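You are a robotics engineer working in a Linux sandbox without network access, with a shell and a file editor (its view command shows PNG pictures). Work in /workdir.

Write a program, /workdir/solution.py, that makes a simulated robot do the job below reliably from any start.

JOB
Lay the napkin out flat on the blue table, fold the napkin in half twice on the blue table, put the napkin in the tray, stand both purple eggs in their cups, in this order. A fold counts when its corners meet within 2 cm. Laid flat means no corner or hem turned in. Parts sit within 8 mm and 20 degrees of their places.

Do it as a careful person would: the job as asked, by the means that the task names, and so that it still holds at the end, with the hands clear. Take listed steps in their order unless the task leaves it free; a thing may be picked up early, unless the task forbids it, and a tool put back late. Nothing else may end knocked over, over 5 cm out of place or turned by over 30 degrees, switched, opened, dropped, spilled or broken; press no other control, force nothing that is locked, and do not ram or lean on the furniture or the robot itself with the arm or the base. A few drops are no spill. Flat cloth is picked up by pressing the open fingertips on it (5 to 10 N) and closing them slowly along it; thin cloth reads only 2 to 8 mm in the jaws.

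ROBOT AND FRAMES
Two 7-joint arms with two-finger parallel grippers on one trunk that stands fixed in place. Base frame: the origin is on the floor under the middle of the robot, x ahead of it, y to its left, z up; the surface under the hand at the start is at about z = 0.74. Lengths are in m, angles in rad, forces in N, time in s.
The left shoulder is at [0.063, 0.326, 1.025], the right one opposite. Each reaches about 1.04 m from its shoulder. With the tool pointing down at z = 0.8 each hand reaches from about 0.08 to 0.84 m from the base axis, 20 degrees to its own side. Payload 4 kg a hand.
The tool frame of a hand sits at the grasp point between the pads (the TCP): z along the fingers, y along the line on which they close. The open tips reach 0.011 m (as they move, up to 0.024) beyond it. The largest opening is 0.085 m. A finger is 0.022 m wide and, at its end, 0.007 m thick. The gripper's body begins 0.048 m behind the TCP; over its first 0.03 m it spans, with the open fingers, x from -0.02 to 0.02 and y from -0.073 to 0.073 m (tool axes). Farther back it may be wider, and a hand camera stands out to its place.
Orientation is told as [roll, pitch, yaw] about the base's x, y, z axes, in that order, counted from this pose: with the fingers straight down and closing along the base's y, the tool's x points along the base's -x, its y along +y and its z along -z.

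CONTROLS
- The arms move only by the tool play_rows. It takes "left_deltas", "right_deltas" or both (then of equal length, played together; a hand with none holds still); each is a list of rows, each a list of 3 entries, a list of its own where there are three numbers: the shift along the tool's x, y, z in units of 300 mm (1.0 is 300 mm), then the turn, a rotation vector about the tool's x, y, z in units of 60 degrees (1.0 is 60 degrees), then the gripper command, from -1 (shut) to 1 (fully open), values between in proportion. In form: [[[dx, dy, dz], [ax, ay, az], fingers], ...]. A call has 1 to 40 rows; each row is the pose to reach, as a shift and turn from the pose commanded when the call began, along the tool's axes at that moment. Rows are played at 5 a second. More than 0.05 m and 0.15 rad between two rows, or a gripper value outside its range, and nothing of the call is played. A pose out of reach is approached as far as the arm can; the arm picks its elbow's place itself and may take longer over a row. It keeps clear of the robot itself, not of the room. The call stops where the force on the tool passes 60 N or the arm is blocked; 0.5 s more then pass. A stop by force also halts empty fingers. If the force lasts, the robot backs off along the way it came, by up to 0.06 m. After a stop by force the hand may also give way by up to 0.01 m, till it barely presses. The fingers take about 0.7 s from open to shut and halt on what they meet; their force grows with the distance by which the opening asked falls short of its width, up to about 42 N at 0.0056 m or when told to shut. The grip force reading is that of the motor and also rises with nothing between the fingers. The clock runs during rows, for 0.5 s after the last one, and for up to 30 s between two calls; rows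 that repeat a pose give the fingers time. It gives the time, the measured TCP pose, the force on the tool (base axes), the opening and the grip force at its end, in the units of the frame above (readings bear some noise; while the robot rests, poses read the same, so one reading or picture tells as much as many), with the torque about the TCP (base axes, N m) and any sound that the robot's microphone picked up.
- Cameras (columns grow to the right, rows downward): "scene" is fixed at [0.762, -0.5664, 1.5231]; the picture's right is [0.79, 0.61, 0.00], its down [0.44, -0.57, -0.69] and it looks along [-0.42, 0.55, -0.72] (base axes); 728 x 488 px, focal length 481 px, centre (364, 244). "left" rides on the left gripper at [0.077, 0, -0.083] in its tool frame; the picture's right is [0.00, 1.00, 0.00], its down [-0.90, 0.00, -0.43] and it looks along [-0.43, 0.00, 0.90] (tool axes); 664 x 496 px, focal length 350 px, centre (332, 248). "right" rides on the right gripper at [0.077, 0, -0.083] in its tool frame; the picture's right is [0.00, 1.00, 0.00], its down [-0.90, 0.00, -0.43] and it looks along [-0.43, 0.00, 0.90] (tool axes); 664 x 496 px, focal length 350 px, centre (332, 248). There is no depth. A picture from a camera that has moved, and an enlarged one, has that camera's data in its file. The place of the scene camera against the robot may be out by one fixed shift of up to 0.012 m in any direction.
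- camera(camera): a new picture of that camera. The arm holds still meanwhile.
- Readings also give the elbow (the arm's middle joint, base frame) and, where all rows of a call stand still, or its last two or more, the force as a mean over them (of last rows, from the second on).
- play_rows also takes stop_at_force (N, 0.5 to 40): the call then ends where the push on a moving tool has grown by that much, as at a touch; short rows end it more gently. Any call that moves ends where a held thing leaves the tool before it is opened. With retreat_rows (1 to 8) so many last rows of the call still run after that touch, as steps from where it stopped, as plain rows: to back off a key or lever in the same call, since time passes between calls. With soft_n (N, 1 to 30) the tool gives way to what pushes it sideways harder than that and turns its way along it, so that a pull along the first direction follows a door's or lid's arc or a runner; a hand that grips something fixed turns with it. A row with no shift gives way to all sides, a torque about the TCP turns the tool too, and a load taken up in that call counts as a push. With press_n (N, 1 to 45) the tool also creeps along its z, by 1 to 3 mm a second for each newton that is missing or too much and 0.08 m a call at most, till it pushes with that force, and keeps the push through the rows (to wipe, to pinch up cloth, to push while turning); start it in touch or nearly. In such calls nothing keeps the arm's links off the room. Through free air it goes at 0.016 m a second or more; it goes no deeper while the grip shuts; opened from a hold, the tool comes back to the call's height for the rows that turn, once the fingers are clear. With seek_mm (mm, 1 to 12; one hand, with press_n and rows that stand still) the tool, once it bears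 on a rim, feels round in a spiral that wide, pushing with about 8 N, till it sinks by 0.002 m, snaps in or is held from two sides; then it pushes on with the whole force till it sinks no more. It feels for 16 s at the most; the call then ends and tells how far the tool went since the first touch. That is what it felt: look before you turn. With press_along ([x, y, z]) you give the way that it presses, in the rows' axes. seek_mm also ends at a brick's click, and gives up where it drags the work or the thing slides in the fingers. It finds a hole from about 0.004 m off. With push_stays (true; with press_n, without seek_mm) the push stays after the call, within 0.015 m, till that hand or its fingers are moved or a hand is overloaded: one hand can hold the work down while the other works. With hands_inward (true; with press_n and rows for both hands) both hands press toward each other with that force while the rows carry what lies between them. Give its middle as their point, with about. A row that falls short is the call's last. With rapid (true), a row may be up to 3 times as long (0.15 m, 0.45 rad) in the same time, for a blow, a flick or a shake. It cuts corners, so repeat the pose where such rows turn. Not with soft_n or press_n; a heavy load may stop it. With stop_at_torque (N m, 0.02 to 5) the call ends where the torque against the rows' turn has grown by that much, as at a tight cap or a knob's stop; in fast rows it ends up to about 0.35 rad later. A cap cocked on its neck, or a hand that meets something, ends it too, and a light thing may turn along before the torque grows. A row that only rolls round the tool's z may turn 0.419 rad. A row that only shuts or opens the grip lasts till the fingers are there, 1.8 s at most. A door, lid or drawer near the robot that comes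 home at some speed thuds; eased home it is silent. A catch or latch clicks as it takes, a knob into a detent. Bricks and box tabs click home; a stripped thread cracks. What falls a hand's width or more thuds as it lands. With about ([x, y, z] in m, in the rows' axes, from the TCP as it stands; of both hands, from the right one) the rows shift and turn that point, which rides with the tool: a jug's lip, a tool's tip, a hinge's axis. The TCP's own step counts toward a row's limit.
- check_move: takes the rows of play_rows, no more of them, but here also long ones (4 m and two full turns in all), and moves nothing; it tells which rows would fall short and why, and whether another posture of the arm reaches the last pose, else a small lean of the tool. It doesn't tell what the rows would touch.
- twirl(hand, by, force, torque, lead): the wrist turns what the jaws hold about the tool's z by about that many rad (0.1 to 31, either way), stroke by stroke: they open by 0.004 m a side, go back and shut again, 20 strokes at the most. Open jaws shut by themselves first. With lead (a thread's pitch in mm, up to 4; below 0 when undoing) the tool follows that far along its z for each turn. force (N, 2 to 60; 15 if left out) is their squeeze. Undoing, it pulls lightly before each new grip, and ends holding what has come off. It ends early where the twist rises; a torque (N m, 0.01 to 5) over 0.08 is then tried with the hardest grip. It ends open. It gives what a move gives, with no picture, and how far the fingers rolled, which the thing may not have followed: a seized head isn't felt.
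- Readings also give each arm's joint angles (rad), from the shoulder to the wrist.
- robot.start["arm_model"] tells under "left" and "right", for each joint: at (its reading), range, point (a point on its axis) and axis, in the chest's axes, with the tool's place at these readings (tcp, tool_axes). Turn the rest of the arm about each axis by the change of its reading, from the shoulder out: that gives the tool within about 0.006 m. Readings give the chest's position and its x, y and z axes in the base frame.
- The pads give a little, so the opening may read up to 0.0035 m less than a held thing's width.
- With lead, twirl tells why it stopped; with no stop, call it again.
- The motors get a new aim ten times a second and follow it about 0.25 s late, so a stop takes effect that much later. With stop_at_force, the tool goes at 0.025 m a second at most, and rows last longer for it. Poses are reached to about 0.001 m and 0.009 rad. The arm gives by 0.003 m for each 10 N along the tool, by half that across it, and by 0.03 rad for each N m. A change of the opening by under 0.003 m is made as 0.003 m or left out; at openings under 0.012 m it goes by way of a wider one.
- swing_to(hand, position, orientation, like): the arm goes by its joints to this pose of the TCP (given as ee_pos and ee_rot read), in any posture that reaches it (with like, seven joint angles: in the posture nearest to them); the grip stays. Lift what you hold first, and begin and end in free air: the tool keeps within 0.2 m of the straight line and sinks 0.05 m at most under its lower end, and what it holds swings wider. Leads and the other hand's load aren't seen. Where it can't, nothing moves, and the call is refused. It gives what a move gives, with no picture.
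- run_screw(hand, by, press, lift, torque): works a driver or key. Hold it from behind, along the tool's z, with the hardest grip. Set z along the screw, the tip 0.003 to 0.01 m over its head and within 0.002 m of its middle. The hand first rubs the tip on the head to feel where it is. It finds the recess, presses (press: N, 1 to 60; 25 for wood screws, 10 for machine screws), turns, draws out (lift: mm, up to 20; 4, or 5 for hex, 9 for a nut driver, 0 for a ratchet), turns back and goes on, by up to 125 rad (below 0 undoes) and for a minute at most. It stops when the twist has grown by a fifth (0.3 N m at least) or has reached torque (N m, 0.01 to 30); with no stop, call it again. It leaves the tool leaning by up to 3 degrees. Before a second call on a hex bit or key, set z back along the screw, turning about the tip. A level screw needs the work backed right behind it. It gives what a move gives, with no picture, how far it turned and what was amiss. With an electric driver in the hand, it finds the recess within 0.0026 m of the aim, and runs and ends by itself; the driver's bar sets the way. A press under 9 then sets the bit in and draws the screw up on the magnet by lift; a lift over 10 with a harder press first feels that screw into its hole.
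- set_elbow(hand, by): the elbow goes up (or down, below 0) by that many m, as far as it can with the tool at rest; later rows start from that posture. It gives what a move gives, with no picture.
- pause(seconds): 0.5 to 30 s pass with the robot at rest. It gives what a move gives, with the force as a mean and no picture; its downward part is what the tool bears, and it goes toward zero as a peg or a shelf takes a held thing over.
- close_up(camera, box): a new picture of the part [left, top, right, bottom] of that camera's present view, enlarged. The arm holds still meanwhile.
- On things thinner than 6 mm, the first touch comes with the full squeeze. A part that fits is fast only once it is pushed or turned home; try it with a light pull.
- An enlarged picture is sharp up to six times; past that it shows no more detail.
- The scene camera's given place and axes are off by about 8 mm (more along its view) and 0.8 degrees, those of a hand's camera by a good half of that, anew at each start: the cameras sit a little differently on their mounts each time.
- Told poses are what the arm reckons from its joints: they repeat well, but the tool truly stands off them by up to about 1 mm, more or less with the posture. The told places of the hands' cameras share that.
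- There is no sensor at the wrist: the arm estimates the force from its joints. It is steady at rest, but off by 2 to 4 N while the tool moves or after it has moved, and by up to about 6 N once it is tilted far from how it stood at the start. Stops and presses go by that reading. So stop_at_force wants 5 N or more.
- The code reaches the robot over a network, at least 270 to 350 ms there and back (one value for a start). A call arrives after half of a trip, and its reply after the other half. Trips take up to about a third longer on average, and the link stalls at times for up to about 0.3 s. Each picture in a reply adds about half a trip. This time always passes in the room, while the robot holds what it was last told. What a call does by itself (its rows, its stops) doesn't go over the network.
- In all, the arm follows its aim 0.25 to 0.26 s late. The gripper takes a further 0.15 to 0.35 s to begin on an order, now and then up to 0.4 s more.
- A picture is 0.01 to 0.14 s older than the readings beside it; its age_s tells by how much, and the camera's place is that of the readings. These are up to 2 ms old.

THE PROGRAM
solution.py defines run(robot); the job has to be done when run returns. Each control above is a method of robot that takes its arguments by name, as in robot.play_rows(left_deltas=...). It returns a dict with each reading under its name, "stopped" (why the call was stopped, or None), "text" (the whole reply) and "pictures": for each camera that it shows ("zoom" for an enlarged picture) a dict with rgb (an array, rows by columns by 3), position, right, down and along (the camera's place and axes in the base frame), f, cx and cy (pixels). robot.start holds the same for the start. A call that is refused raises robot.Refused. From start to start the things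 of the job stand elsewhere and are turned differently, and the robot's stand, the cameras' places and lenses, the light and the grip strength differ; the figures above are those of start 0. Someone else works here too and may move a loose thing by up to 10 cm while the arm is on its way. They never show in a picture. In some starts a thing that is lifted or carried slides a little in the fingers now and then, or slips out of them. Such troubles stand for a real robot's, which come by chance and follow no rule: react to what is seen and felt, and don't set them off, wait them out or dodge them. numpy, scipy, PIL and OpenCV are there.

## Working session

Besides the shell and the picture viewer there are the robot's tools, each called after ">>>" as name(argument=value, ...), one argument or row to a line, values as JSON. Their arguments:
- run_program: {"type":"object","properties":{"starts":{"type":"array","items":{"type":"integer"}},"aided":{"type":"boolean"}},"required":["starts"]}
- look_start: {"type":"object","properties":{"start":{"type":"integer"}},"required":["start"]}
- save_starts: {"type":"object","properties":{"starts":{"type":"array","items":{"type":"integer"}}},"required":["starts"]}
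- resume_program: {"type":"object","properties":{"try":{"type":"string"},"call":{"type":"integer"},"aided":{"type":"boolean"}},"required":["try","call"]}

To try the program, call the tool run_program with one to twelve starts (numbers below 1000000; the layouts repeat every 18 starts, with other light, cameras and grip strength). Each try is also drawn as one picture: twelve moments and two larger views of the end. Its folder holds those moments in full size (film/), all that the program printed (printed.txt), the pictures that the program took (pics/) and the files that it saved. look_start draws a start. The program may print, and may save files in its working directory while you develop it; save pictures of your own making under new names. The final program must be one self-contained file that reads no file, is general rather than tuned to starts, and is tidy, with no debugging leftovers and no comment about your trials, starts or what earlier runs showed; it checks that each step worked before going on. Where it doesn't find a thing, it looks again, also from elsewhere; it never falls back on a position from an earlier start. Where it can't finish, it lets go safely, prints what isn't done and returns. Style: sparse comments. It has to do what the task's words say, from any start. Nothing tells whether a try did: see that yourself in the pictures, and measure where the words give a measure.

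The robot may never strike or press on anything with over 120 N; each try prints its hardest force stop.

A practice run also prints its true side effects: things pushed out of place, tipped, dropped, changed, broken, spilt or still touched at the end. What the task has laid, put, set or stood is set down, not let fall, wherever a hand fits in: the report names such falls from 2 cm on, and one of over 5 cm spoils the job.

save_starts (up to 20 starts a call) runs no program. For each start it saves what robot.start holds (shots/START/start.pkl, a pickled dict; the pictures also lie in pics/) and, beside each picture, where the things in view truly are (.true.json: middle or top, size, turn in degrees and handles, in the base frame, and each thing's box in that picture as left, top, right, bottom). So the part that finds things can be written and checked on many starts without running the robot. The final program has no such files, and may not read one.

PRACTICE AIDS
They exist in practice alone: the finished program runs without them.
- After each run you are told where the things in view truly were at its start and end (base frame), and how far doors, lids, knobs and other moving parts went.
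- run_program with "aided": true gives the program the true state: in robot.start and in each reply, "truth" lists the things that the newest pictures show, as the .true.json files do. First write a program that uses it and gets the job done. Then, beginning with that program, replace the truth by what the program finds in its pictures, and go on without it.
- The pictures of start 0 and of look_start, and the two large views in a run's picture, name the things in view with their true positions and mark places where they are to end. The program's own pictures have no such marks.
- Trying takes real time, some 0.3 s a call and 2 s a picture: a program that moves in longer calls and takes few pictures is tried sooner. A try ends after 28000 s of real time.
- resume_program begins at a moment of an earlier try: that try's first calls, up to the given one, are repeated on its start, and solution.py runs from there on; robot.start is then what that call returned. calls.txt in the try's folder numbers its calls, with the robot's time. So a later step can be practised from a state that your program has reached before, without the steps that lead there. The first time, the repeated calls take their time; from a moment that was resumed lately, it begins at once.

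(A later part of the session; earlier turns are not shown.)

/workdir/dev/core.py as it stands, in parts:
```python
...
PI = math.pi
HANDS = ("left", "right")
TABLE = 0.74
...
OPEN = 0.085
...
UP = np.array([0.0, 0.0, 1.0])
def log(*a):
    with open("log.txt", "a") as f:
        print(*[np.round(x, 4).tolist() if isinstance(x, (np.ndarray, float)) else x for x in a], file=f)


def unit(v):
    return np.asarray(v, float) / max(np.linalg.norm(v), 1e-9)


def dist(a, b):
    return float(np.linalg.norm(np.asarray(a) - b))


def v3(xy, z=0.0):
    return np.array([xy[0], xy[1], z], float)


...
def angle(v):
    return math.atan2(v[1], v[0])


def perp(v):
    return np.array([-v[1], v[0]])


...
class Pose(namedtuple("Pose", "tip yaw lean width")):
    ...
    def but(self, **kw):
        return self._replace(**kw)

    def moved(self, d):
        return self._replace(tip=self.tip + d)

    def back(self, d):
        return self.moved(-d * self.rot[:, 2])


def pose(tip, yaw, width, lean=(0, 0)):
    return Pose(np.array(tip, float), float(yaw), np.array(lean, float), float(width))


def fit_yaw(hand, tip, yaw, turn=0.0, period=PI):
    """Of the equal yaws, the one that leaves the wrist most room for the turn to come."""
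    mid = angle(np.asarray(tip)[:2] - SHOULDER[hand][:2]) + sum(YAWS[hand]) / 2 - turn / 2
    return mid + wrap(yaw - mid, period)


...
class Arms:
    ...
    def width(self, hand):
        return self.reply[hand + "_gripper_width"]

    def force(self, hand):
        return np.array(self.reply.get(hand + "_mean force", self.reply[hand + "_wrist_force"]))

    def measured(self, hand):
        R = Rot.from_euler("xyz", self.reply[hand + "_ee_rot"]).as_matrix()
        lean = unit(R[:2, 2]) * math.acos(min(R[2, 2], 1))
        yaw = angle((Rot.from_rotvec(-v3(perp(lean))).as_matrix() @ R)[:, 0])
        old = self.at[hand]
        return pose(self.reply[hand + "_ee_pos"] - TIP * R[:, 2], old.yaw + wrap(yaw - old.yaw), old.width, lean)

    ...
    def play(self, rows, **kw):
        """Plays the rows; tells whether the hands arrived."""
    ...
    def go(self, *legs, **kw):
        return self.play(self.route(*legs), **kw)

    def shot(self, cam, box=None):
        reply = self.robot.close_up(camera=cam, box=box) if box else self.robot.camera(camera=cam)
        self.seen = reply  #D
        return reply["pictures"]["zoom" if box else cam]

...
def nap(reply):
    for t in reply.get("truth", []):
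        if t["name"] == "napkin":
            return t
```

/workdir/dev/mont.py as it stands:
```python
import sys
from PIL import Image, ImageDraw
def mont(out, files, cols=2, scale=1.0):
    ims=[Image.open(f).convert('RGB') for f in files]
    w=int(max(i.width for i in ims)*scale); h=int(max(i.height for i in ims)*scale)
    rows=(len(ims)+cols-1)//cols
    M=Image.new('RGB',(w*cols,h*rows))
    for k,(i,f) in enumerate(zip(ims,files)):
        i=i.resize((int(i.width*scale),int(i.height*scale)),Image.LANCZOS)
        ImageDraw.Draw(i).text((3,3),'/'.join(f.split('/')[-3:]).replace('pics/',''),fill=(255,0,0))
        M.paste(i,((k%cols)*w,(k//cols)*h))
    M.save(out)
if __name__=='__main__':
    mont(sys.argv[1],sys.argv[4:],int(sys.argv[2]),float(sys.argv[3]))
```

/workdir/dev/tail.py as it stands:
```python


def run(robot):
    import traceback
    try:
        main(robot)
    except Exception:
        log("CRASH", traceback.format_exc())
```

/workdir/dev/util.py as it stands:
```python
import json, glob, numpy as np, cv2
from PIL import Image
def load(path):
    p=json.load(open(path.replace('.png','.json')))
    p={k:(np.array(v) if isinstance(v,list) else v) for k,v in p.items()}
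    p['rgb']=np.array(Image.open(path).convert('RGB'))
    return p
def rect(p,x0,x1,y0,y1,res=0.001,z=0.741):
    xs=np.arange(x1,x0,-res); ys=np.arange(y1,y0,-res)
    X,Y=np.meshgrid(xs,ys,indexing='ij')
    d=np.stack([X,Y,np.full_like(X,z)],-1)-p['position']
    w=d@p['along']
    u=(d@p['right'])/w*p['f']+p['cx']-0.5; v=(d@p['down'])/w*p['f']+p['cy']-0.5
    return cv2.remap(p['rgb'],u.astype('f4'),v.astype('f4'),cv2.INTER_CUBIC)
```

View /workdir/w/m.png

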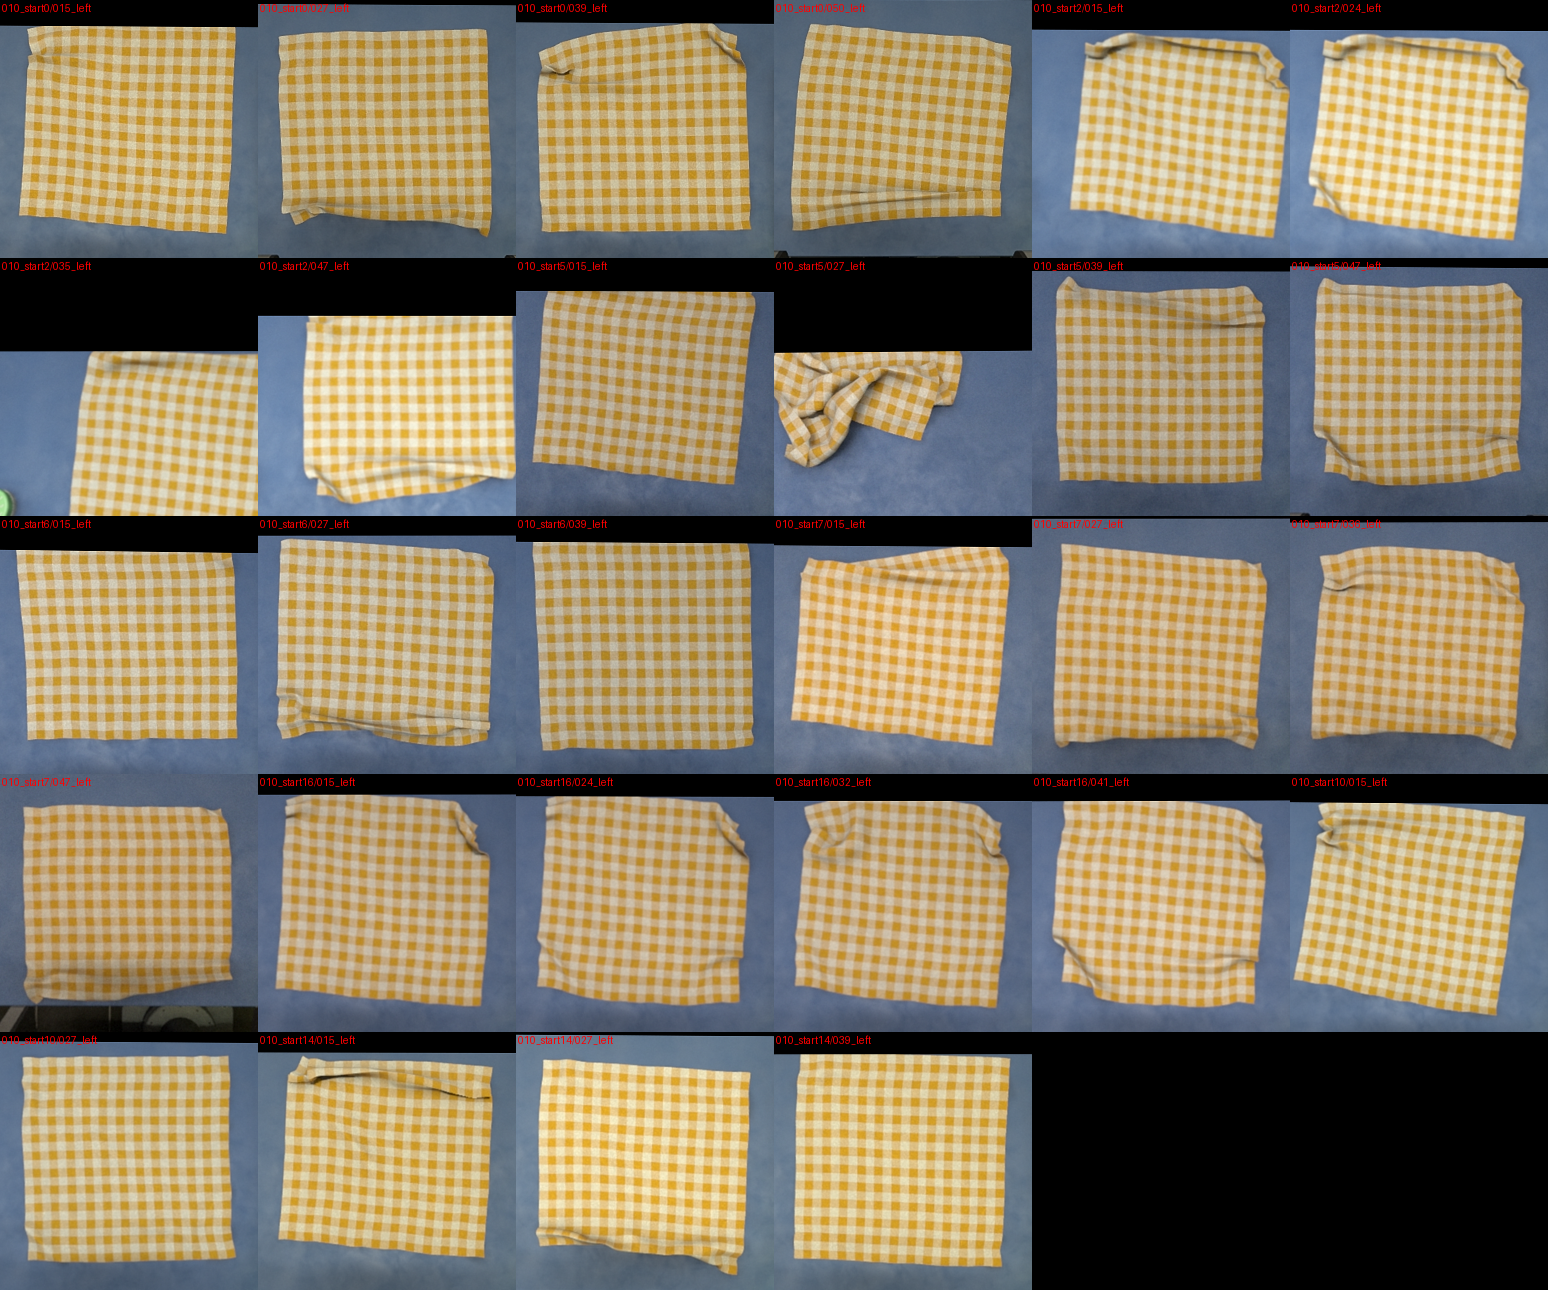

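```bash
cd /workdir; for s in 0 1 2 3 5 6 7 10 12 14 16; do echo -n "== $s "; python - <<E
import re
o=[]
for l in open('runs/010_start$s/log.txt'):
    if l.startswith('  pinch'):
        d=eval(l[8:]); o.append('P'+'/'.join(f"{p[3]*1000:.1f}@{(p[1][0]**2+p[1][1]**2)**.5:.1f}z{(p[0]-.74)*1000:.0f}" for p in d))
    elif l.startswith('  held') or l.startswith('  hang'): o.append('H'+'/'.join(f"{w*1000:.1f}" for w in eval(l[7:])))
    elif l.startswith('flat'): o.append(re.search(r'diag=(.)',l).group(1)+re.search(r'a=(\S+)',l).group(1)[2:]+' |')
    elif l.startswith(('fold','tray')): o.append(l[:5]+' |')
print(' '.join(o))
E
done; grep -h "!" runs/010_start{0,10}/log.txt
```

```text
== 0 P1.9@0.0z2/1.9@0.1z4 H1.9/1.9 T028 | P1.9@0.0z1/1.9@0.0z2 H1.9/1.9 F035 | P1.9@0.0z1/1.6@0.0z2 H1.6/1.6 T045 | P2.6@0.0z3/1.9@0.0z2 H1.9/1.9 F035 | P1.6@0.0z1/1.9@0.0z2 H1.6/1.9 fold1 | P9.3@0.1z3/2.9@0.3z5 H2.9/2.9 fold2 | P3.2@0.1z4/3.8@0.3z5 H3.2/3.5 tray  |
== 1 P0.0@0.0z2/2.1@0.3z3 T028 | P7.1@0.0z2/6.3@0.2z4 H0.0/2.1 T060 | P2.3@0.0z2/2.1@0.0z1 H2.1/2.1 T060 | P2.3@0.0z1/2.3@0.0z2 H2.3/2.3 F050 |
== 2 P2.0@0.0z2/2.0@0.0z2 H2.0/2.0 T028 | P2.0@0.0z1/0.0@0.0z1 T045 | P2.4@0.0z1/2.0@0.0z2 H2.4/2.0 T045 | P2.0@0.0z1/1.2@0.0z1 H2.0/0.0 T045 | P2.0@0.0z1/9.6@0.0z1 H2.0/8.0 fold1 | P2.4@0.1z3/5.2@0.3z4 H2.0/2.4 fold2 | P2.7@0.1z3/0.0@0.3z3
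== 3 P2.1@0.0z2/2.1@0.4z4 H1.8/2.1 T028 | P2.4@0.0z2/3.5@0.0z1 H2.4/2.4 F050 | P0.0@0.0z1/2.4@0.0z1 T060 | P2.4@0.0z2/2.1@0.0z1 H2.4/2.1 F050 |
== 5 P2.1@0.0z2/1.5@0.6z6 H2.1/1.5 T028 | P2.1@0.0z1/1.5@0.0z1 H2.1/0.0 T060 | P2.1@0.0z2/2.1@0.3z5 H2.1/2.1 T060 | P2.1@0.0z1/0.8@0.0z1 T060 | P5.5@0.0z1/2.5@0.0z3 H2.5/2.1 fold1 | P2.5@0.1z3/2.9@0.3z3 H2.5/2.9 fold2 | P3.6@0.1z4/4.0@0.3z5 H3.6/3.6 tray  |
== 6 P2.0@0.0z1/2.0@0.5z6 H2.0/1.5 T028 | P2.0@0.0z2/2.4@0.0z3 H2.0/2.4 F035 | P1.5@0.0z1/2.0@0.0z1 H1.5/2.0 T045 | P2.4@0.0z1/2.4@0.0z2 H2.4/2.4 fold1 | P2.0@0.1z2/3.2@0.3z4 H2.0/2.8 fold2 | P3.6@0.1z3/3.6@0.3z4 H1.5/3.2 tray  |
== 7 P1.6@0.0z2/2.1@0.3z5 H1.6/2.3 T028 | P2.3@0.0z1/2.3@0.0z1 H2.3/2.3 F050 | P0.0@0.0z1/2.1@0.0z1 T060 | P2.8@0.0z1/2.3@0.0z1 H2.3/2.3 F050 | P2.3@0.0z1/2.1@0.0z2 H2.1/2.1 fold1 | P2.3@0.1z3/2.3@0.3z4 H2.3/1.6 fold2 | P1.6@0.1z3/3.7@0.3z5 H1.6/3.7 tray  |
== 10 P5.9@0.0z2/1.9@0.3z5 H2.4/1.9 T028 | P1.9@0.0z1/1.6@0.0z2 H1.9/1.6 T045 | P2.4@0.0z1/2.7@0.0z1 H1.9/2.4 fold1 | P4.1@0.1z3/2.7@0.3z5 H3.5/2.4 fold2 | P10.5@0.1z4/3.2@0.3z6 H10.5/3.2 tray  |
== 12 P2.3@0.0z2/1.7@0.4z6 H2.3/1.7 T028 | P6.4@0.0z1/2.0@0.0z2 H0.0/2.0 F050 | P1.7@0.0z1/1.2@0.0z2 H1.7/1.2 T060 | P2.0@0.0z1/2.3@0.0z2 H0.3/2.3 F050 |
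== 14 P2.0@0.0z2/1.7@0.1z2 H2.0/1.7 T028 | P2.0@0.0z1/2.0@0.0z2 H2.0/2.0 F035 | P1.7@0.0z1/2.0@0.0z1 H1.7/2.0 T045 | P2.0@0.0z2/2.0@0.0z1 H2.0/2.0 fold1 | P3.1@0.1z3/3.1@0.3z4 H2.7/2.7 fold2 | P9.5@0.1z4/10.5@0.3z5 H9.5/3.7 tray  |
== 16 P2.0@0.0z2/3.6@0.2z3 H2.0/2.0 T028 | P1.7@0.0z1/0.0@0.0z1 T060 | P0.0@0.0z2/2.0@0.0z2 T060 | P2.0@0.0z2/0.0@0.0z1 T060 | P2.3@0.0z1/2.3@0.0z1 H2.3/2.3 fold1 | P8.3@0.1z4/3.3@0.3z4 H2.6/3.3 fold2 | P4.3@0.1z4/4.3@0.3z5 H3.3/4.0 tray  |
   ! 79.7 left hand out of reach, approached as far as the arm can: row 17 (row 17: joint 4 at its end (1 is at the shoulder); short by 0.007 m and 0.0 rad)
   ! 74.5 stopped in row 16 (left hand): the force on the tool passed its limit at 60 N (the readings are from after the stop); the commanded pose is now the measured one
```

```bash
cd /workdir/dev; python tops.py ../w/m.png 6 0.0011 0.28 $(for s in 0 5 6 7 10 14 16; do ls ../runs/010_start$s/pics/*_left.png | tail -3 | sed 2d; done); python mont.py ../w/m2.png 7 0.33 $(for s in 0 5 6 7 10 14 16; do ls ../runs/010_start$s/pics/*_left.png | tail -4 | head -1; done) $(for s in 0 5 6 7 10 14 16; do ls ../runs/010_start$s/pics/*_left.png | tail -2 | head -1; done); cat > stack.py <<'E'
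from PIL import Image
a=Image.open('/workdir/w/m.png');b=Image.open('/workdir/w/m2.png');M=Image.new('RGB',(max(a.width,b.width),a.height+b.height));M.paste(a,(0,0));M.paste(b,(0,a.height));M.save('/workdir/w/m.png')
E
python stack.py
```

```text
(no output)
```

View /workdir/w/m.png

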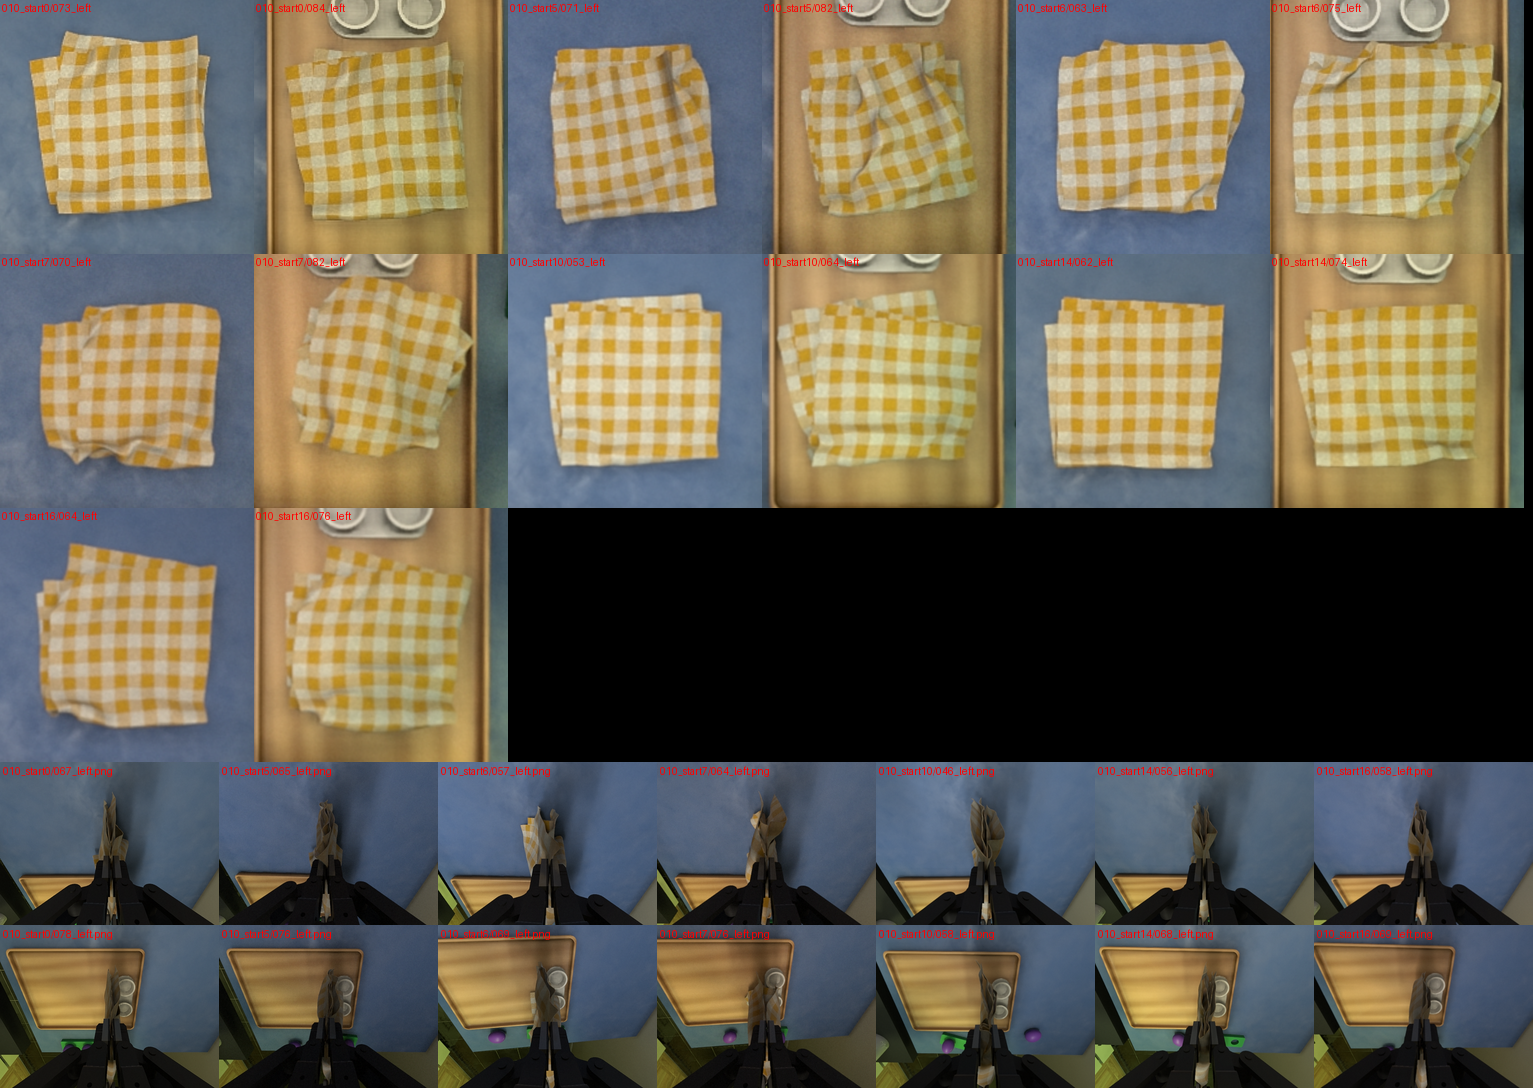

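```bash
cd /workdir; cat > dev/e8.py <<'E'
def main(robot):
    A = Arms(robot)
    S = {"left": 1, "right": -1}
    def truth(tag, cam="left"):
        A.shot(cam); T = nap(A.seen); c = np.array(T["own_corners"])
        log(tag, A.reply["time"], T["lies_open"], T["top_z"], np.round(c * 1000).astype(int).tolist(), "spread", round(1000 * max(dist(p, q) for p in c for q in c)))
        return T, c[:, :2]
    home = dict(A.at)
    T, c = truth("start")
    a, b = (c[1] + c[2]) / 2, (c[0] + c[3]) / 2
    u = unit(b - a); n = perp(u); n *= np.sign(n @ (np.array(T["centre"][:2]) - (a + b) / 2))
    lean = {"left": 0.1, "right": 0.3}
    W = 0.043
    side = {"left": 0.018, "right": 0.158}
    def at(h, p, z, w):
        return pose(v3(p + n * (side[h] + S[h] * 0.008 * min(1, lean[h] / 0.15)), z + 0.011 * math.sin(lean[h])), fit_yaw(h, p, angle(n), 0, 2 * PI), w, -S[h] * n * lean[h])
    G = {h: at(h, a + u * 0.017, TABLE + 0.001, W) for h in HANDS}
    A.go({h: G[h].back(0.09) for h in G}, ({h: G[h].back(0.005) for h in G}, 0.03))
    now = dict(A.at)
    A.play([now] * 5, press_n=7)
    A.shot("left"); A.shot("right")
    now = dict(A.at)
    A.play([now] * 2 + [{h: now[h].but(width=W * f).moved(v3(u) * W / 2 * (1 - f)) for h in G} for f in (0.87, 0.74, 0.61, 0.48, 0.35, 0, 0, 0)], press_n=7)
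    log("pinch", [A.width(h) for h in HANDS])
    truth("pinched"); A.shot("right")
    p0, p1 = a + u * 0.038, b - u * 0.038
    legs = [({h: at(h, p0 + (p1 - p0) * (1 - math.cos(t)) / 2, TABLE + 0.008 + 0.10 * math.sin(t), 0) for h in HANDS}, 0.02) for t in np.linspace(0.25, PI, 12)]
    A.go(*legs)
    log("held", [A.width(h) for h in HANDS])
    truth("carried"); A.shot("right")
    now = dict(A.at)
    A.play([{h: now[h].but(width=OPEN).moved(UP * 0.0) for h in HANDS}] * 3)
    truth("opened"); A.shot("right")
    A.go(({h: A.at[h].back(0.08) for h in HANDS}, 0.02), home)
    truth("end")
E
cd dev; cat core.py vis0.py e8.py tail.py > ../solution.py
```

```text
(no output)
```

>>> resume_program(
  try="007_start0",
  call=26,
  aided=true,
)

```text
start 0: the program ran to its end; ended at 123 s after 16 calls; force stops 0; side effects: none; picture: runs/011_start0/film.png
truly, at the start (base frame, m): napkin middle [0.569, 0.157, 0.756], its own corners [[0.532, 0.149, 0.741], [0.465, 0.186, 0.754], [0.565, 0.277, 0.741], [0.7, 0.075, 0.741]], 31% lying open; blue table top [0.597, 0.298, 0.74], turned 90.0 degrees; breakfast tray top [0.452, -0.18, 0.745], turned -90.0 degrees; purple egg middle [0.382, -0.395, 0.775], turned 90.0 degrees; purple egg middle [0.45, -0.395, 0.775], turned 90.0 degrees; tray middle [0.452, -0.18, 0.75], turned -90.0 degrees; double egg cup middle [0.575, -0.18, 0.76], turned 90.0 degrees; drying stand middle [0.416, -0.395, 0.747], turned 180.0 degrees; green iced cake middle [0.417, 0.5, 0.752], turned -175.0 degrees
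truly, at the end (base frame, m): napkin middle [0.554, 0.09, 0.744], its own corners [[0.665, 0.125, 0.741], [0.64, 0.115, 0.755], [0.658, 0.124, 0.758], [0.658, 0.128, 0.742]], 25% lying open; blue table top [0.597, 0.298, 0.74], turned 90.0 degrees; breakfast tray top [0.452, -0.18, 0.745], turned -90.0 degrees; purple egg middle [0.382, -0.395, 0.775], turned 90.0 degrees; purple egg middle [0.45, -0.395, 0.775], turned 90.0 degrees; tray middle [0.452, -0.18, 0.75], turned -90.0 degrees; double egg cup middle [0.575, -0.18, 0.76], turned 90.0 degrees; drying stand middle [0.416, -0.395, 0.747], turned 180.0 degrees
truly, parts that move: pink cake box right front ear turns from 90 (shut) to 0 (open) degrees: -0 at the start, -0 to -0 on the way, -0 at the end; pink cake box right side turns from 90 (shut) to 0 (open) degrees: 0 at the start, 0 to 0 on the way, 0 at the end; pink cake box right back ear turns from 90 (shut) to 0 (open) degrees: 0 at the start, 0 to 0 on the way, 0 at the end; pink cake box right lid wing turns from 90 (shut) to 0 (open) degrees: 0 at the start, 0 to 0 on the way, 0 at the end; pink cake box front wall turns from 90 (shut) to 0 (open) degrees: -0 at the start, -0 to -0 on the way, -0 at the end; pink cake box wall top turns from 90 (shut) to 0 (open) degrees: -0 at the start, -0 to -0 on the way, -0 at the end; pink cake box inner wall turns from 90 (shut) to 0 (open) degrees: 0 at the start, 0 to 0 on the way, 0 at the end
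```

```bash
cd /workdir; cut -c1-250 runs/011_start0/log.txt; python dev/mont.py w/m.png 3 0.7 $(ls runs/011_start0/pics/*.png | tail -9)
```

```text
start 95.5 0.51 0.753 [[673, 113, 741], [375, 297, 745], [373, 308, 749], [665, 117, 742]] spread 358
pinch [0.0051, 0.0061]
pinched 106.5 0.46 0.768 [[671, 113, 741], [395, 267, 750], [405, 284, 757], [663, 117, 742]] spread 317
held [0.0026, 0.0029]
carried 113.3 0.25 0.77 [[669, 118, 741], [626, 120, 752], [636, 137, 758], [662, 121, 742]] spread 44
opened 116.8 0.25 0.763 [[665, 125, 741], [640, 115, 755], [658, 124, 758], [658, 128, 742]] spread 30
end 122.5 0.25 0.763 [[665, 125, 741], [640, 115, 755], [658, 124, 758], [658, 128, 742]] spread 30
```

View /workdir/w/m.png

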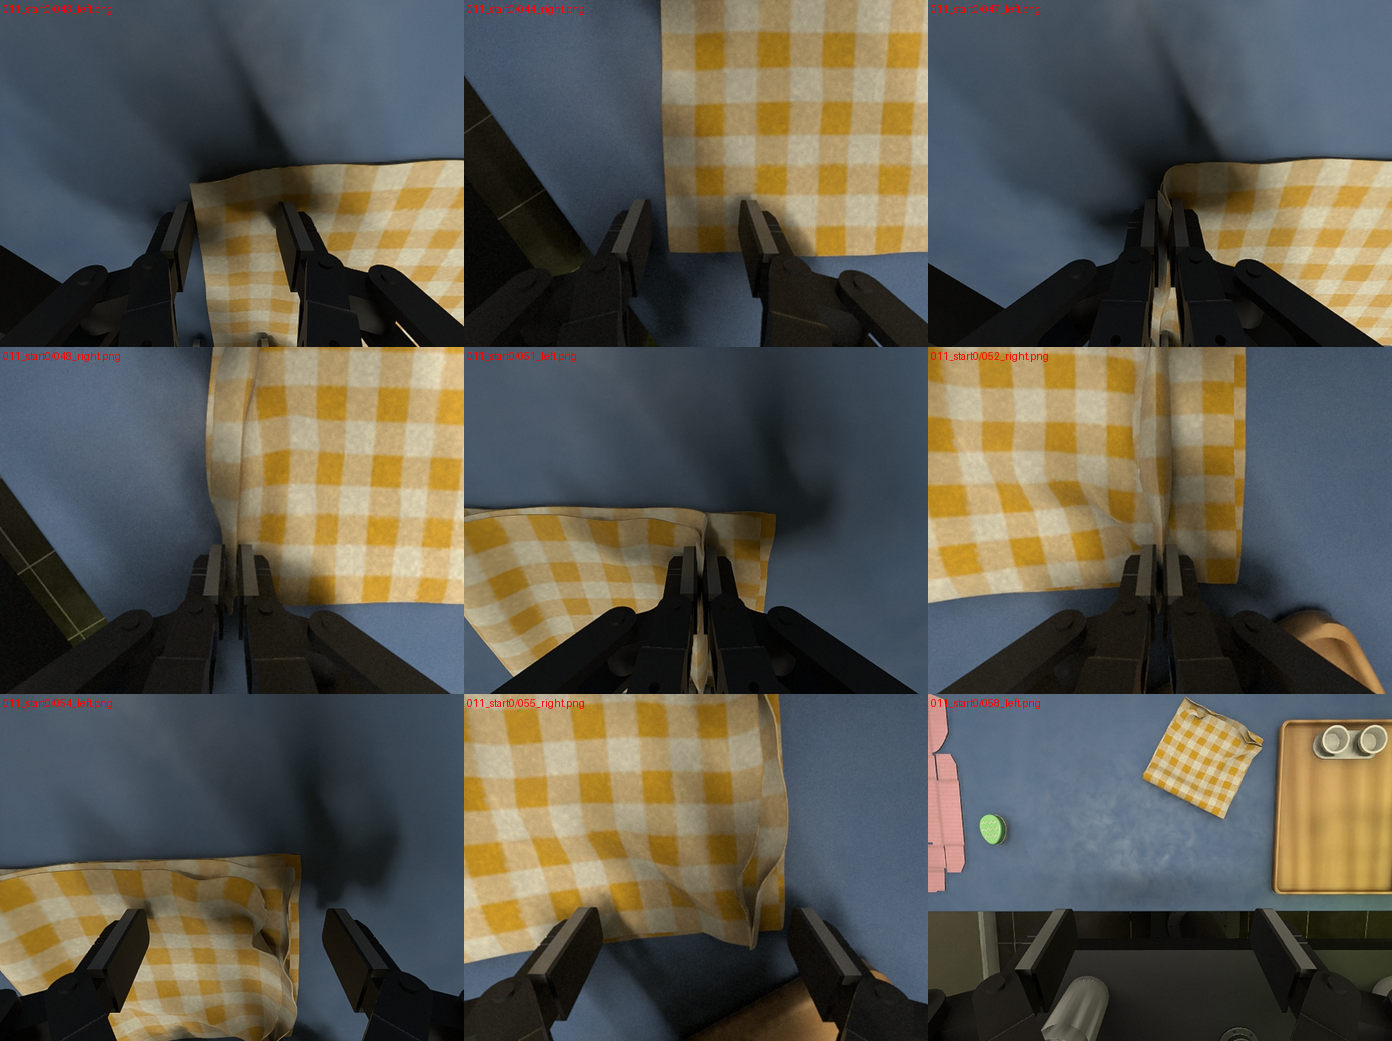

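```bash
cd /workdir; python - <<'E'
s=open('dev/e8.py').read()
s=s.replace('''    A.shot("left"); A.shot("right")
''','').replace('''truth("pinched"); A.shot("right")''','''truth("pinched")''').replace('''truth("carried"); A.shot("right")''','''truth("carried")''')
s=s.replace('''    truth("opened"); A.shot("right")
''','''    truth("opened"); A.shot("right")
    A.go(({h: A.at[h].moved(-0.013 * UP) for h in HANDS}, 0.01))
    log("tipz", [A.measured(h).tip[2] for h in HANDS], [A.force(h) for h in HANDS])
    A.go(({h: A.at[h].moved(v3(u) * 0.095) for h in HANDS}, 0.01))
    truth("swept"); A.shot("right")
''')
s=s.replace('''    truth("end")''','''    truth("end")
    A.shot("left", [300, 0, 560, 200])''')
open('dev/e8.py','w').write(s)
E
cd dev; cat core.py vis0.py e8.py tail.py > ../solution.py
```

```text
(no output)
```

>>> resume_program(
  try="007_start0",
  call=26,
  aided=true,
)

```text
start 0: the program ran to its end; ended at 127 s after 17 calls; force stops 0; side effects: none; picture: runs/012_start0/film.png
truly, at the start (base frame, m): napkin middle [0.569, 0.157, 0.756], its own corners [[0.532, 0.149, 0.741], [0.465, 0.186, 0.754], [0.565, 0.277, 0.741], [0.7, 0.075, 0.741]], 31% lying open; blue table top [0.597, 0.298, 0.74], turned 90.0 degrees; breakfast tray top [0.452, -0.18, 0.745], turned -90.0 degrees; purple egg middle [0.382, -0.395, 0.775], turned 90.0 degrees; purple egg middle [0.45, -0.395, 0.775], turned 90.0 degrees; tray middle [0.452, -0.18, 0.75], turned -90.0 degrees; double egg cup middle [0.575, -0.18, 0.76], turned 90.0 degrees; drying stand middle [0.416, -0.395, 0.747], turned 180.0 degrees; green iced cake middle [0.417, 0.5, 0.752], turned -175.0 degrees
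truly, at the end (base frame, m): napkin middle [0.612, 0.051, 0.743], its own corners [[0.729, 0.089, 0.741], [0.701, 0.067, 0.753], [0.715, 0.084, 0.757], [0.723, 0.092, 0.743]], 26% lying open; blue table top [0.597, 0.298, 0.74], turned 90.0 degrees; breakfast tray top [0.452, -0.18, 0.745], turned -90.0 degrees; purple egg middle [0.382, -0.395, 0.775], turned 90.0 degrees; purple egg middle [0.45, -0.395, 0.775], turned 90.0 degrees; tray middle [0.452, -0.18, 0.75], turned -90.0 degrees; double egg cup middle [0.575, -0.18, 0.76], turned 90.0 degrees; drying stand middle [0.416, -0.395, 0.747], turned 180.0 degrees
truly, parts that move: pink cake box right front ear turns from 90 (shut) to 0 (open) degrees: -0 at the start, -0 to -0 on the way, -0 at the end; pink cake box right side turns from 90 (shut) to 0 (open) degrees: 0 at the start, 0 to 0 on the way, 0 at the end; pink cake box right back ear turns from 90 (shut) to 0 (open) degrees: 0 at the start, 0 to 0 on the way, 0 at the end; pink cake box right lid wing turns from 90 (shut) to 0 (open) degrees: 0 at the start, 0 to 0 on the way, 0 at the end; pink cake box front wall turns from 90 (shut) to 0 (open) degrees: -0 at the start, -0 to -0 on the way, -0 at the end; pink cake box wall top turns from 90 (shut) to 0 (open) degrees: -0 at the start, -0 to -0 on the way, -0 at the end; pink cake box inner wall turns from 90 (shut) to 0 (open) degrees: 0 at the start, 0 to 0 on the way, 0 at the end
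```

```bash
cd /workdir; cut -c1-250 runs/012_start0/log.txt; python dev/mont.py w/m.png 3 0.7 $(ls runs/012_start0/pics/*.png | tail -6)
```

```text
start 95.5 0.51 0.753 [[673, 113, 741], [375, 297, 745], [373, 308, 749], [665, 117, 742]] spread 358
pinch [0.0038, 0.0029]
pinched 105.5 0.47 0.769 [[673, 113, 741], [396, 267, 752], [406, 284, 758], [665, 117, 742]] spread 318
held [0.0026, 0.0026]
carried 111.6 0.25 0.771 [[670, 114, 741], [627, 121, 754], [636, 137, 760], [664, 117, 743]] spread 45
opened 114.6 0.26 0.762 [[670, 112, 741], [634, 105, 754], [652, 113, 759], [664, 116, 743]] spread 39
tipz [np.float64(0.7319272432345063), np.float64(0.7330885133087814)] [array([-0.4, -0.9,  0.9]), array([1.6, 0.5, 2.7])]
swept 119.8 0.26 0.761 [[729, 89, 741], [702, 67, 753], [716, 84, 757], [723, 92, 742]] spread 37
end 126.2 0.26 0.76 [[729, 89, 741], [701, 67, 753], [715, 84, 757], [723, 92, 743]] spread 38
```

View /workdir/w/m.png

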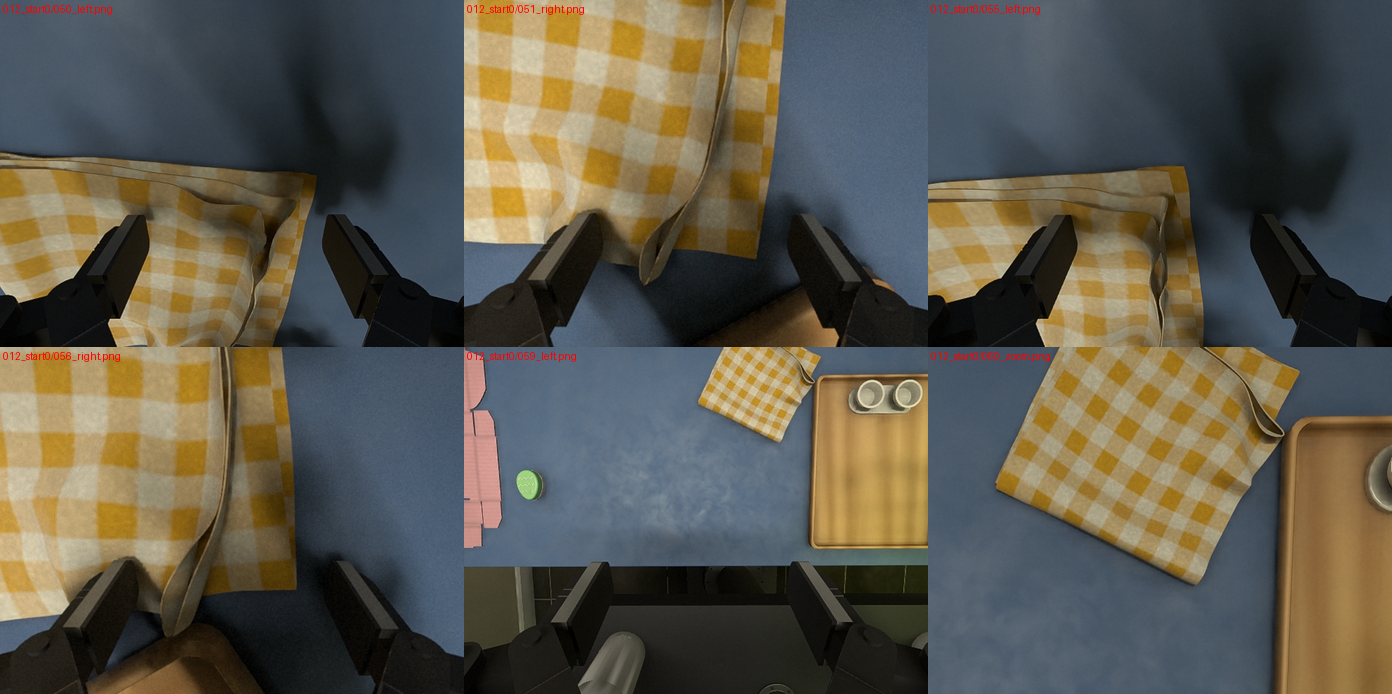

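```bash
cd /workdir; python - <<'E'
s=open('dev/e8.py').read()
i=s.index("    now = dict(A.at)\n    A.play([{h: now[h].but(width=OPEN)"); j=s.index('    A.go(({h: A.at[h].back(0.08)')
s=s[:i]+'''    now = dict(A.at)
    A.play([{h: now[h].but(width=0.05) for h in HANDS}] * 2)
    truth("opened"); A.shot("right")
    up = {h: A.at[h].moved(0.035 * UP) for h in HANDS}
    G = {h: at(h, p1 - u * 0.022, TABLE + 0.004, 0) for h in HANDS}
    A.go((up, 0.02), ({h: G[h].moved(0.035 * UP) for h in HANDS}, 0.02, 4), (G, 0.015))
    now = dict(A.at)
    A.play([now] * 4 + [{h: now[h].but(width=OPEN * f).moved(v3(u) * 0.042 * f) for h in HANDS} for f in list(np.linspace(0.15, 1, 12)) + [1, 1]], press_n=5)
    truth("swept"); A.shot("right")
'''+s[j:]
s=s.replace("[300, 0, 560, 200]","[280, 0, 540, 200]")
open('dev/e8.py','w').write(s)
E
cd dev; cat core.py vis0.py e8.py tail.py > ../solution.py
```

```text
(no output)
```

>>> resume_program(
  try="007_start0",
  call=26,
  aided=true,
)

```text
start 0: the program ran to its end; ended at 130 s after 17 calls; force stops 0; side effects: none; picture: runs/013_start0/film.png
truly, at the start (base frame, m): napkin middle [0.569, 0.157, 0.756], its own corners [[0.532, 0.149, 0.741], [0.465, 0.186, 0.754], [0.565, 0.277, 0.741], [0.7, 0.075, 0.741]], 31% lying open; blue table top [0.597, 0.298, 0.74], turned 90.0 degrees; breakfast tray top [0.452, -0.18, 0.745], turned -90.0 degrees; purple egg middle [0.382, -0.395, 0.775], turned 90.0 degrees; purple egg middle [0.45, -0.395, 0.775], turned 90.0 degrees; tray middle [0.452, -0.18, 0.75], turned -90.0 degrees; double egg cup middle [0.575, -0.18, 0.76], turned 90.0 degrees; drying stand middle [0.416, -0.395, 0.747], turned 180.0 degrees; green iced cake middle [0.417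, 0.5, 0.752], turned -175.0 degrees
truly, at the end (base frame, m): napkin middle [0.582, 0.077, 0.743], its own corners [[0.689, 0.108, 0.741], [0.689, 0.081, 0.752], [0.708, 0.097, 0.746], [0.682, 0.113, 0.742]], 28% lying open; blue table top [0.597, 0.298, 0.74], turned 90.0 degrees; breakfast tray top [0.452, -0.18, 0.745], turned -90.0 degrees; purple egg middle [0.382, -0.395, 0.775], turned 90.0 degrees; purple egg middle [0.45, -0.395, 0.775], turned 90.0 degrees; tray middle [0.452, -0.18, 0.75], turned -90.0 degrees; double egg cup middle [0.575, -0.18, 0.76], turned 90.0 degrees; drying stand middle [0.416, -0.395, 0.747], turned 180.0 degrees
truly, parts that move: pink cake box right front ear turns from 90 (shut) to 0 (open) degrees: -0 at the start, -0 to -0 on the way, -0 at the end; pink cake box right side turns from 90 (shut) to 0 (open) degrees: 0 at the start, 0 to 0 on the way, 0 at the end; pink cake box right back ear turns from 90 (shut) to 0 (open) degrees: 0 at the start, 0 to 0 on the way, 0 at the end; pink cake box right lid wing turns from 90 (shut) to 0 (open) degrees: 0 at the start, 0 to 0 on the way, 0 at the end; pink cake box front wall turns from 90 (shut) to 0 (open) degrees: -0 at the start, -0 to -0 on the way, -0 at the end; pink cake box wall top turns from 90 (shut) to 0 (open) degrees: -0 at the start, -0 to -0 on the way, -0 at the end; pink cake box inner wall turns from 90 (shut) to 0 (open) degrees: 0 at the start, 0 to 0 on the way, 0 at the end
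```

```bash
cd /workdir; cut -c1-250 runs/013_start0/log.txt; python dev/mont.py w/m.png 3 0.6 $(ls runs/013_start0/pics/*.png | tail -6)
```

```text
start 95.5 0.51 0.753 [[673, 113, 741], [375, 297, 745], [373, 308, 749], [665, 117, 742]] spread 358
pinch [0.0038, 0.0019]
pinched 105.4 0.47 0.769 [[673, 113, 741], [395, 264, 750], [406, 283, 756], [665, 117, 742]] spread 317
held [0.0032, 0.0019]
carried 111.6 0.25 0.769 [[669, 121, 741], [625, 119, 751], [637, 138, 757], [662, 124, 742]] spread 45
opened 115.1 0.25 0.763 [[663, 129, 741], [629, 120, 758], [651, 136, 758], [656, 132, 742]] spread 39
swept 123.3 0.28 0.761 [[689, 109, 741], [688, 81, 749], [709, 97, 742], [683, 113, 742]] spread 33
end 129.0 0.28 0.759 [[689, 108, 741], [689, 81, 752], [708, 97, 746], [682, 113, 742]] spread 34
```

View /workdir/w/m.png

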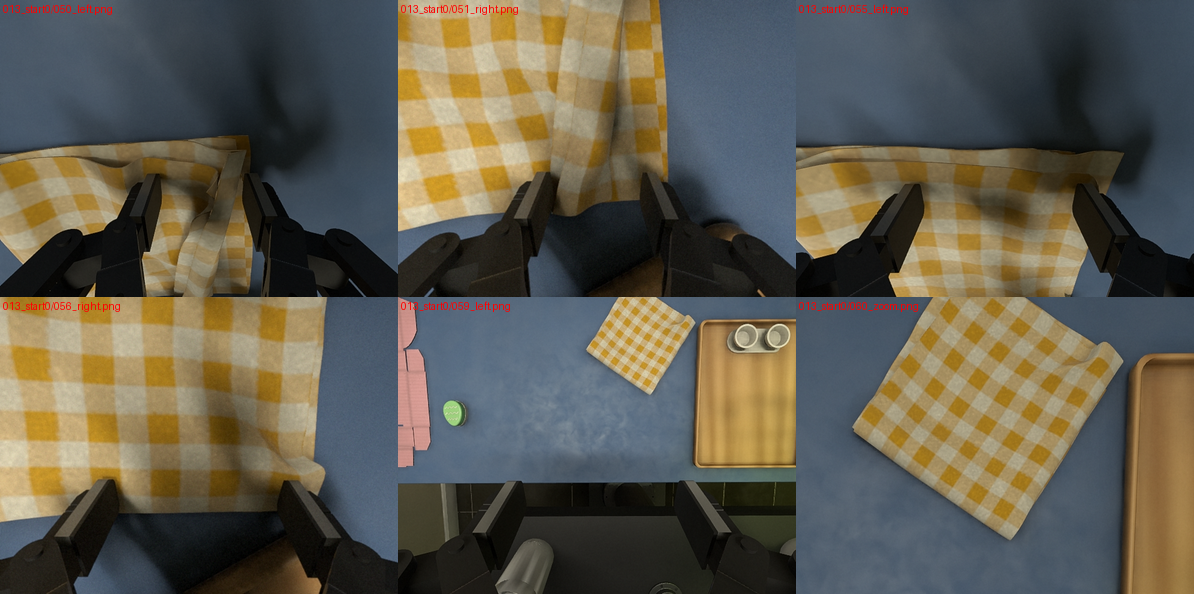

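```bash
cd /workdir; grep -n "" runs/010_start10/calls.txt | awk -F: '{print $2}' | tr '\n' ';' | cut -c400-900; echo; cat > dev/e9.py <<'E'
def main(robot):
    A = Arms(robot)
    S = {"left": 1, "right": -1}
    A.shot("left"); T = nap(A.seen); c = np.array(T["own_corners"])[:, :2]
    home = dict(A.at)
    a, b = (c[1] + c[2]) / 2, (c[0] + c[3]) / 2
    m = (a + b) / 2; n = perp(unit(a - b)); n *= np.sign(n @ (np.array(T["centre"][:2]) - m)); u = perp(n)
    def truth(tag, cam="left"):
        A.shot(cam); T = nap(A.seen); c = np.array(T["own_corners"])
        q = np.stack([(c[:, :2] - m) @ u, (c[:, :2] - m) @ n, c[:, 2] - TABLE], 1)
        log(tag, np.round(q * 1000).astype(int).tolist(), "spread", round(1000 * max(dist(p, q) for p in c for q in c)), [A.width(h) for h in HANDS])
    truth("start")
    lean = {"left": 0.1, "right": 0.3}
    W = 0.055
    side = {"left": 0.022, "right": 0.160}
    def at(h, s, z, w=0.0):
        return pose(v3(m + u * s + n * (side[h] + S[h] * 0.008 * min(1, lean[h] / 0.15)), TABLE + z + 0.011 * math.sin(lean[h])), fit_yaw(h, m, angle(n), 0, 2 * PI), w, -S[h] * n * lean[h])
    both = lambda s, z, w=0.0: {h: at(h, s, z, w) for h in HANDS}
    G = both(0, 0.001, W)
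    A.go({h: G[h].back(0.09) for h in G}, ({h: G[h].back(0.005) for h in G}, 0.03))
    now = dict(A.at)
    A.play([now] * 5 + [{h: now[h].but(width=W * f) for h in G} for f in (0.88, 0.76, 0.64, 0.52, 0.4, 0.28, 0, 0, 0)], press_n=7)
    truth("pinched")
    A.go((both(0, 0.09), 0.02)); truth("tent")
    A.go((both(0, 0.19), 0.02)); truth("hang"); A.shot("scene")
    D = -1
    A.go((both(-D * 0.06, 0.19), 0.02), (both(-D * 0.04, 0.155), 0.015)); truth("touch")
    A.go((both(D * 0.03, 0.09), 0.015)); truth("half")
    A.go((both(D * 0.10, 0.025), 0.015), (both(D * 0.125, 0.008), 0.012)); truth("laid")
    A.play([{h: A.at[h].but(width=0.03) for h in HANDS}] * 2)
    A.go(({h: A.at[h].back(0.08) for h in HANDS}, 0.02), home)
    truth("end")
E
cd dev; cat core.py vis0.py e9.py tail.py > ../solution.py
```

```text
ws;22 98.0 s camera;23 106.1 s play_rows;24 108.1 s play_rows;25 109.7 s play_rows;26 113.0 s play_rows;27 113.4 s camera;28 117.8 s play_rows;29 126.5 s play_rows;30 130.6 s play_rows;31 131.0 s camera;32 136.2 s play_rows;33 138.0 s play_rows;34 139.7 s play_rows;35 144.1 s play_rows;36 144.5 s camera;37 149.5 s play_rows;38 154.7 s play_rows;39 160.6 s play_rows;40 160.9 s camera;41 165.4 s play_rows;42 167.1 s play_rows;43 168.8 s play_rows;44 173.3 s play_rows;45 173.7 s camera;
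```

>>> resume_program(
  try="007_start0",
  call=26,
  aided=true,
)

```text
start 0: the program ran to its end; ended at 132 s after 19 calls; force stops 0; side effects: none; picture: runs/014_start0/film.png
truly, at the start (base frame, m): napkin middle [0.569, 0.157, 0.756], its own corners [[0.532, 0.149, 0.741], [0.465, 0.186, 0.754], [0.565, 0.277, 0.741], [0.7, 0.075, 0.741]], 31% lying open; blue table top [0.597, 0.298, 0.74], turned 90.0 degrees; breakfast tray top [0.452, -0.18, 0.745], turned -90.0 degrees; purple egg middle [0.382, -0.395, 0.775], turned 90.0 degrees; purple egg middle [0.45, -0.395, 0.775], turned 90.0 degrees; tray middle [0.452, -0.18, 0.75], turned -90.0 degrees; double egg cup middle [0.575, -0.18, 0.76], turned 90.0 degrees; drying stand middle [0.416, -0.395, 0.747], turned 180.0 degrees; green iced cake middle [0.417, 0.5, 0.752], turned -175.0 degrees
truly, at the end (base frame, m): napkin middle [0.437, 0.184, 0.745], its own corners [[0.565, 0.216, 0.741], [0.515, 0.187, 0.741], [0.525, 0.236, 0.741], [0.545, 0.233, 0.741]], 28% lying open; blue table top [0.597, 0.298, 0.74], turned 90.0 degrees; breakfast tray top [0.452, -0.18, 0.745], turned -90.0 degrees; purple egg middle [0.382, -0.395, 0.775], turned 90.0 degrees; purple egg middle [0.45, -0.395, 0.775], turned 90.0 degrees; tray middle [0.452, -0.18, 0.75], turned -90.0 degrees; double egg cup middle [0.575, -0.18, 0.76], turned 90.0 degrees; drying stand middle [0.416, -0.395, 0.747], turned 180.0 degrees
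truly, parts that move: pink cake box right back ear turns from 90 (shut) to 0 (open) degrees: 0 at the start, 0 to 0 on the way, 0 at the end; pink cake box right side turns from 90 (shut) to 0 (open) degrees: 0 at the start, 0 to 0 on the way, 0 at the end; pink cake box right lid wing turns from 90 (shut) to 0 (open) degrees: 0 at the start, 0 to 0 on the way, 0 at the end; pink cake box right front ear turns from 90 (shut) to 0 (open) degrees: -0 at the start, -0 to -0 on the way, -0 at the end
```

```bash
cd /workdir; cut -c1-250 runs/014_start0/log.txt; python dev/mont.py w/m.png 4 0.58 $(ls runs/014_start0/pics/*.png | tail -8)
```

```text
start [[179, 0, 1], [-171, 4, 5], [-179, -4, 9], [170, 0, 2]] spread 358 [0.0848, 0.04]
pinched [[167, 6, 1], [-145, -3, 1], [-148, -10, 5], [143, -1, 2]] spread 316 [0.0019, 0.0026]
tent [[118, -22, 1], [-99, -5, 1], [-102, -14, 2], [93, -25, 2]] spread 220 [0.0019, 0.0026]
hang [[26, -24, 25], [-1, 5, 33], [0, -22, 59], [29, -34, 59]] spread 56 [0.0019, 0.0026]
touch [[52, -30, 1], [21, 8, 2], [32, -19, 22], [72, -32, 23]] spread 68 [0.0019, 0.0026]
half [[64, -29, 1], [13, 21, 1], [8, -22, 1], [56, -30, 2]] spread 72 [0.0019, 0.0026]
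laid [[33, -29, 1], [5, 22, 1], [-12, -25, 1], [7, -33, 1]] spread 59 [0.0019, 0.0029]
end [[33, -29, 1], [6, 22, 1], [-12, -25, 1], [7, -33, 1]] spread 58 [0.0851, 0.0403]
```

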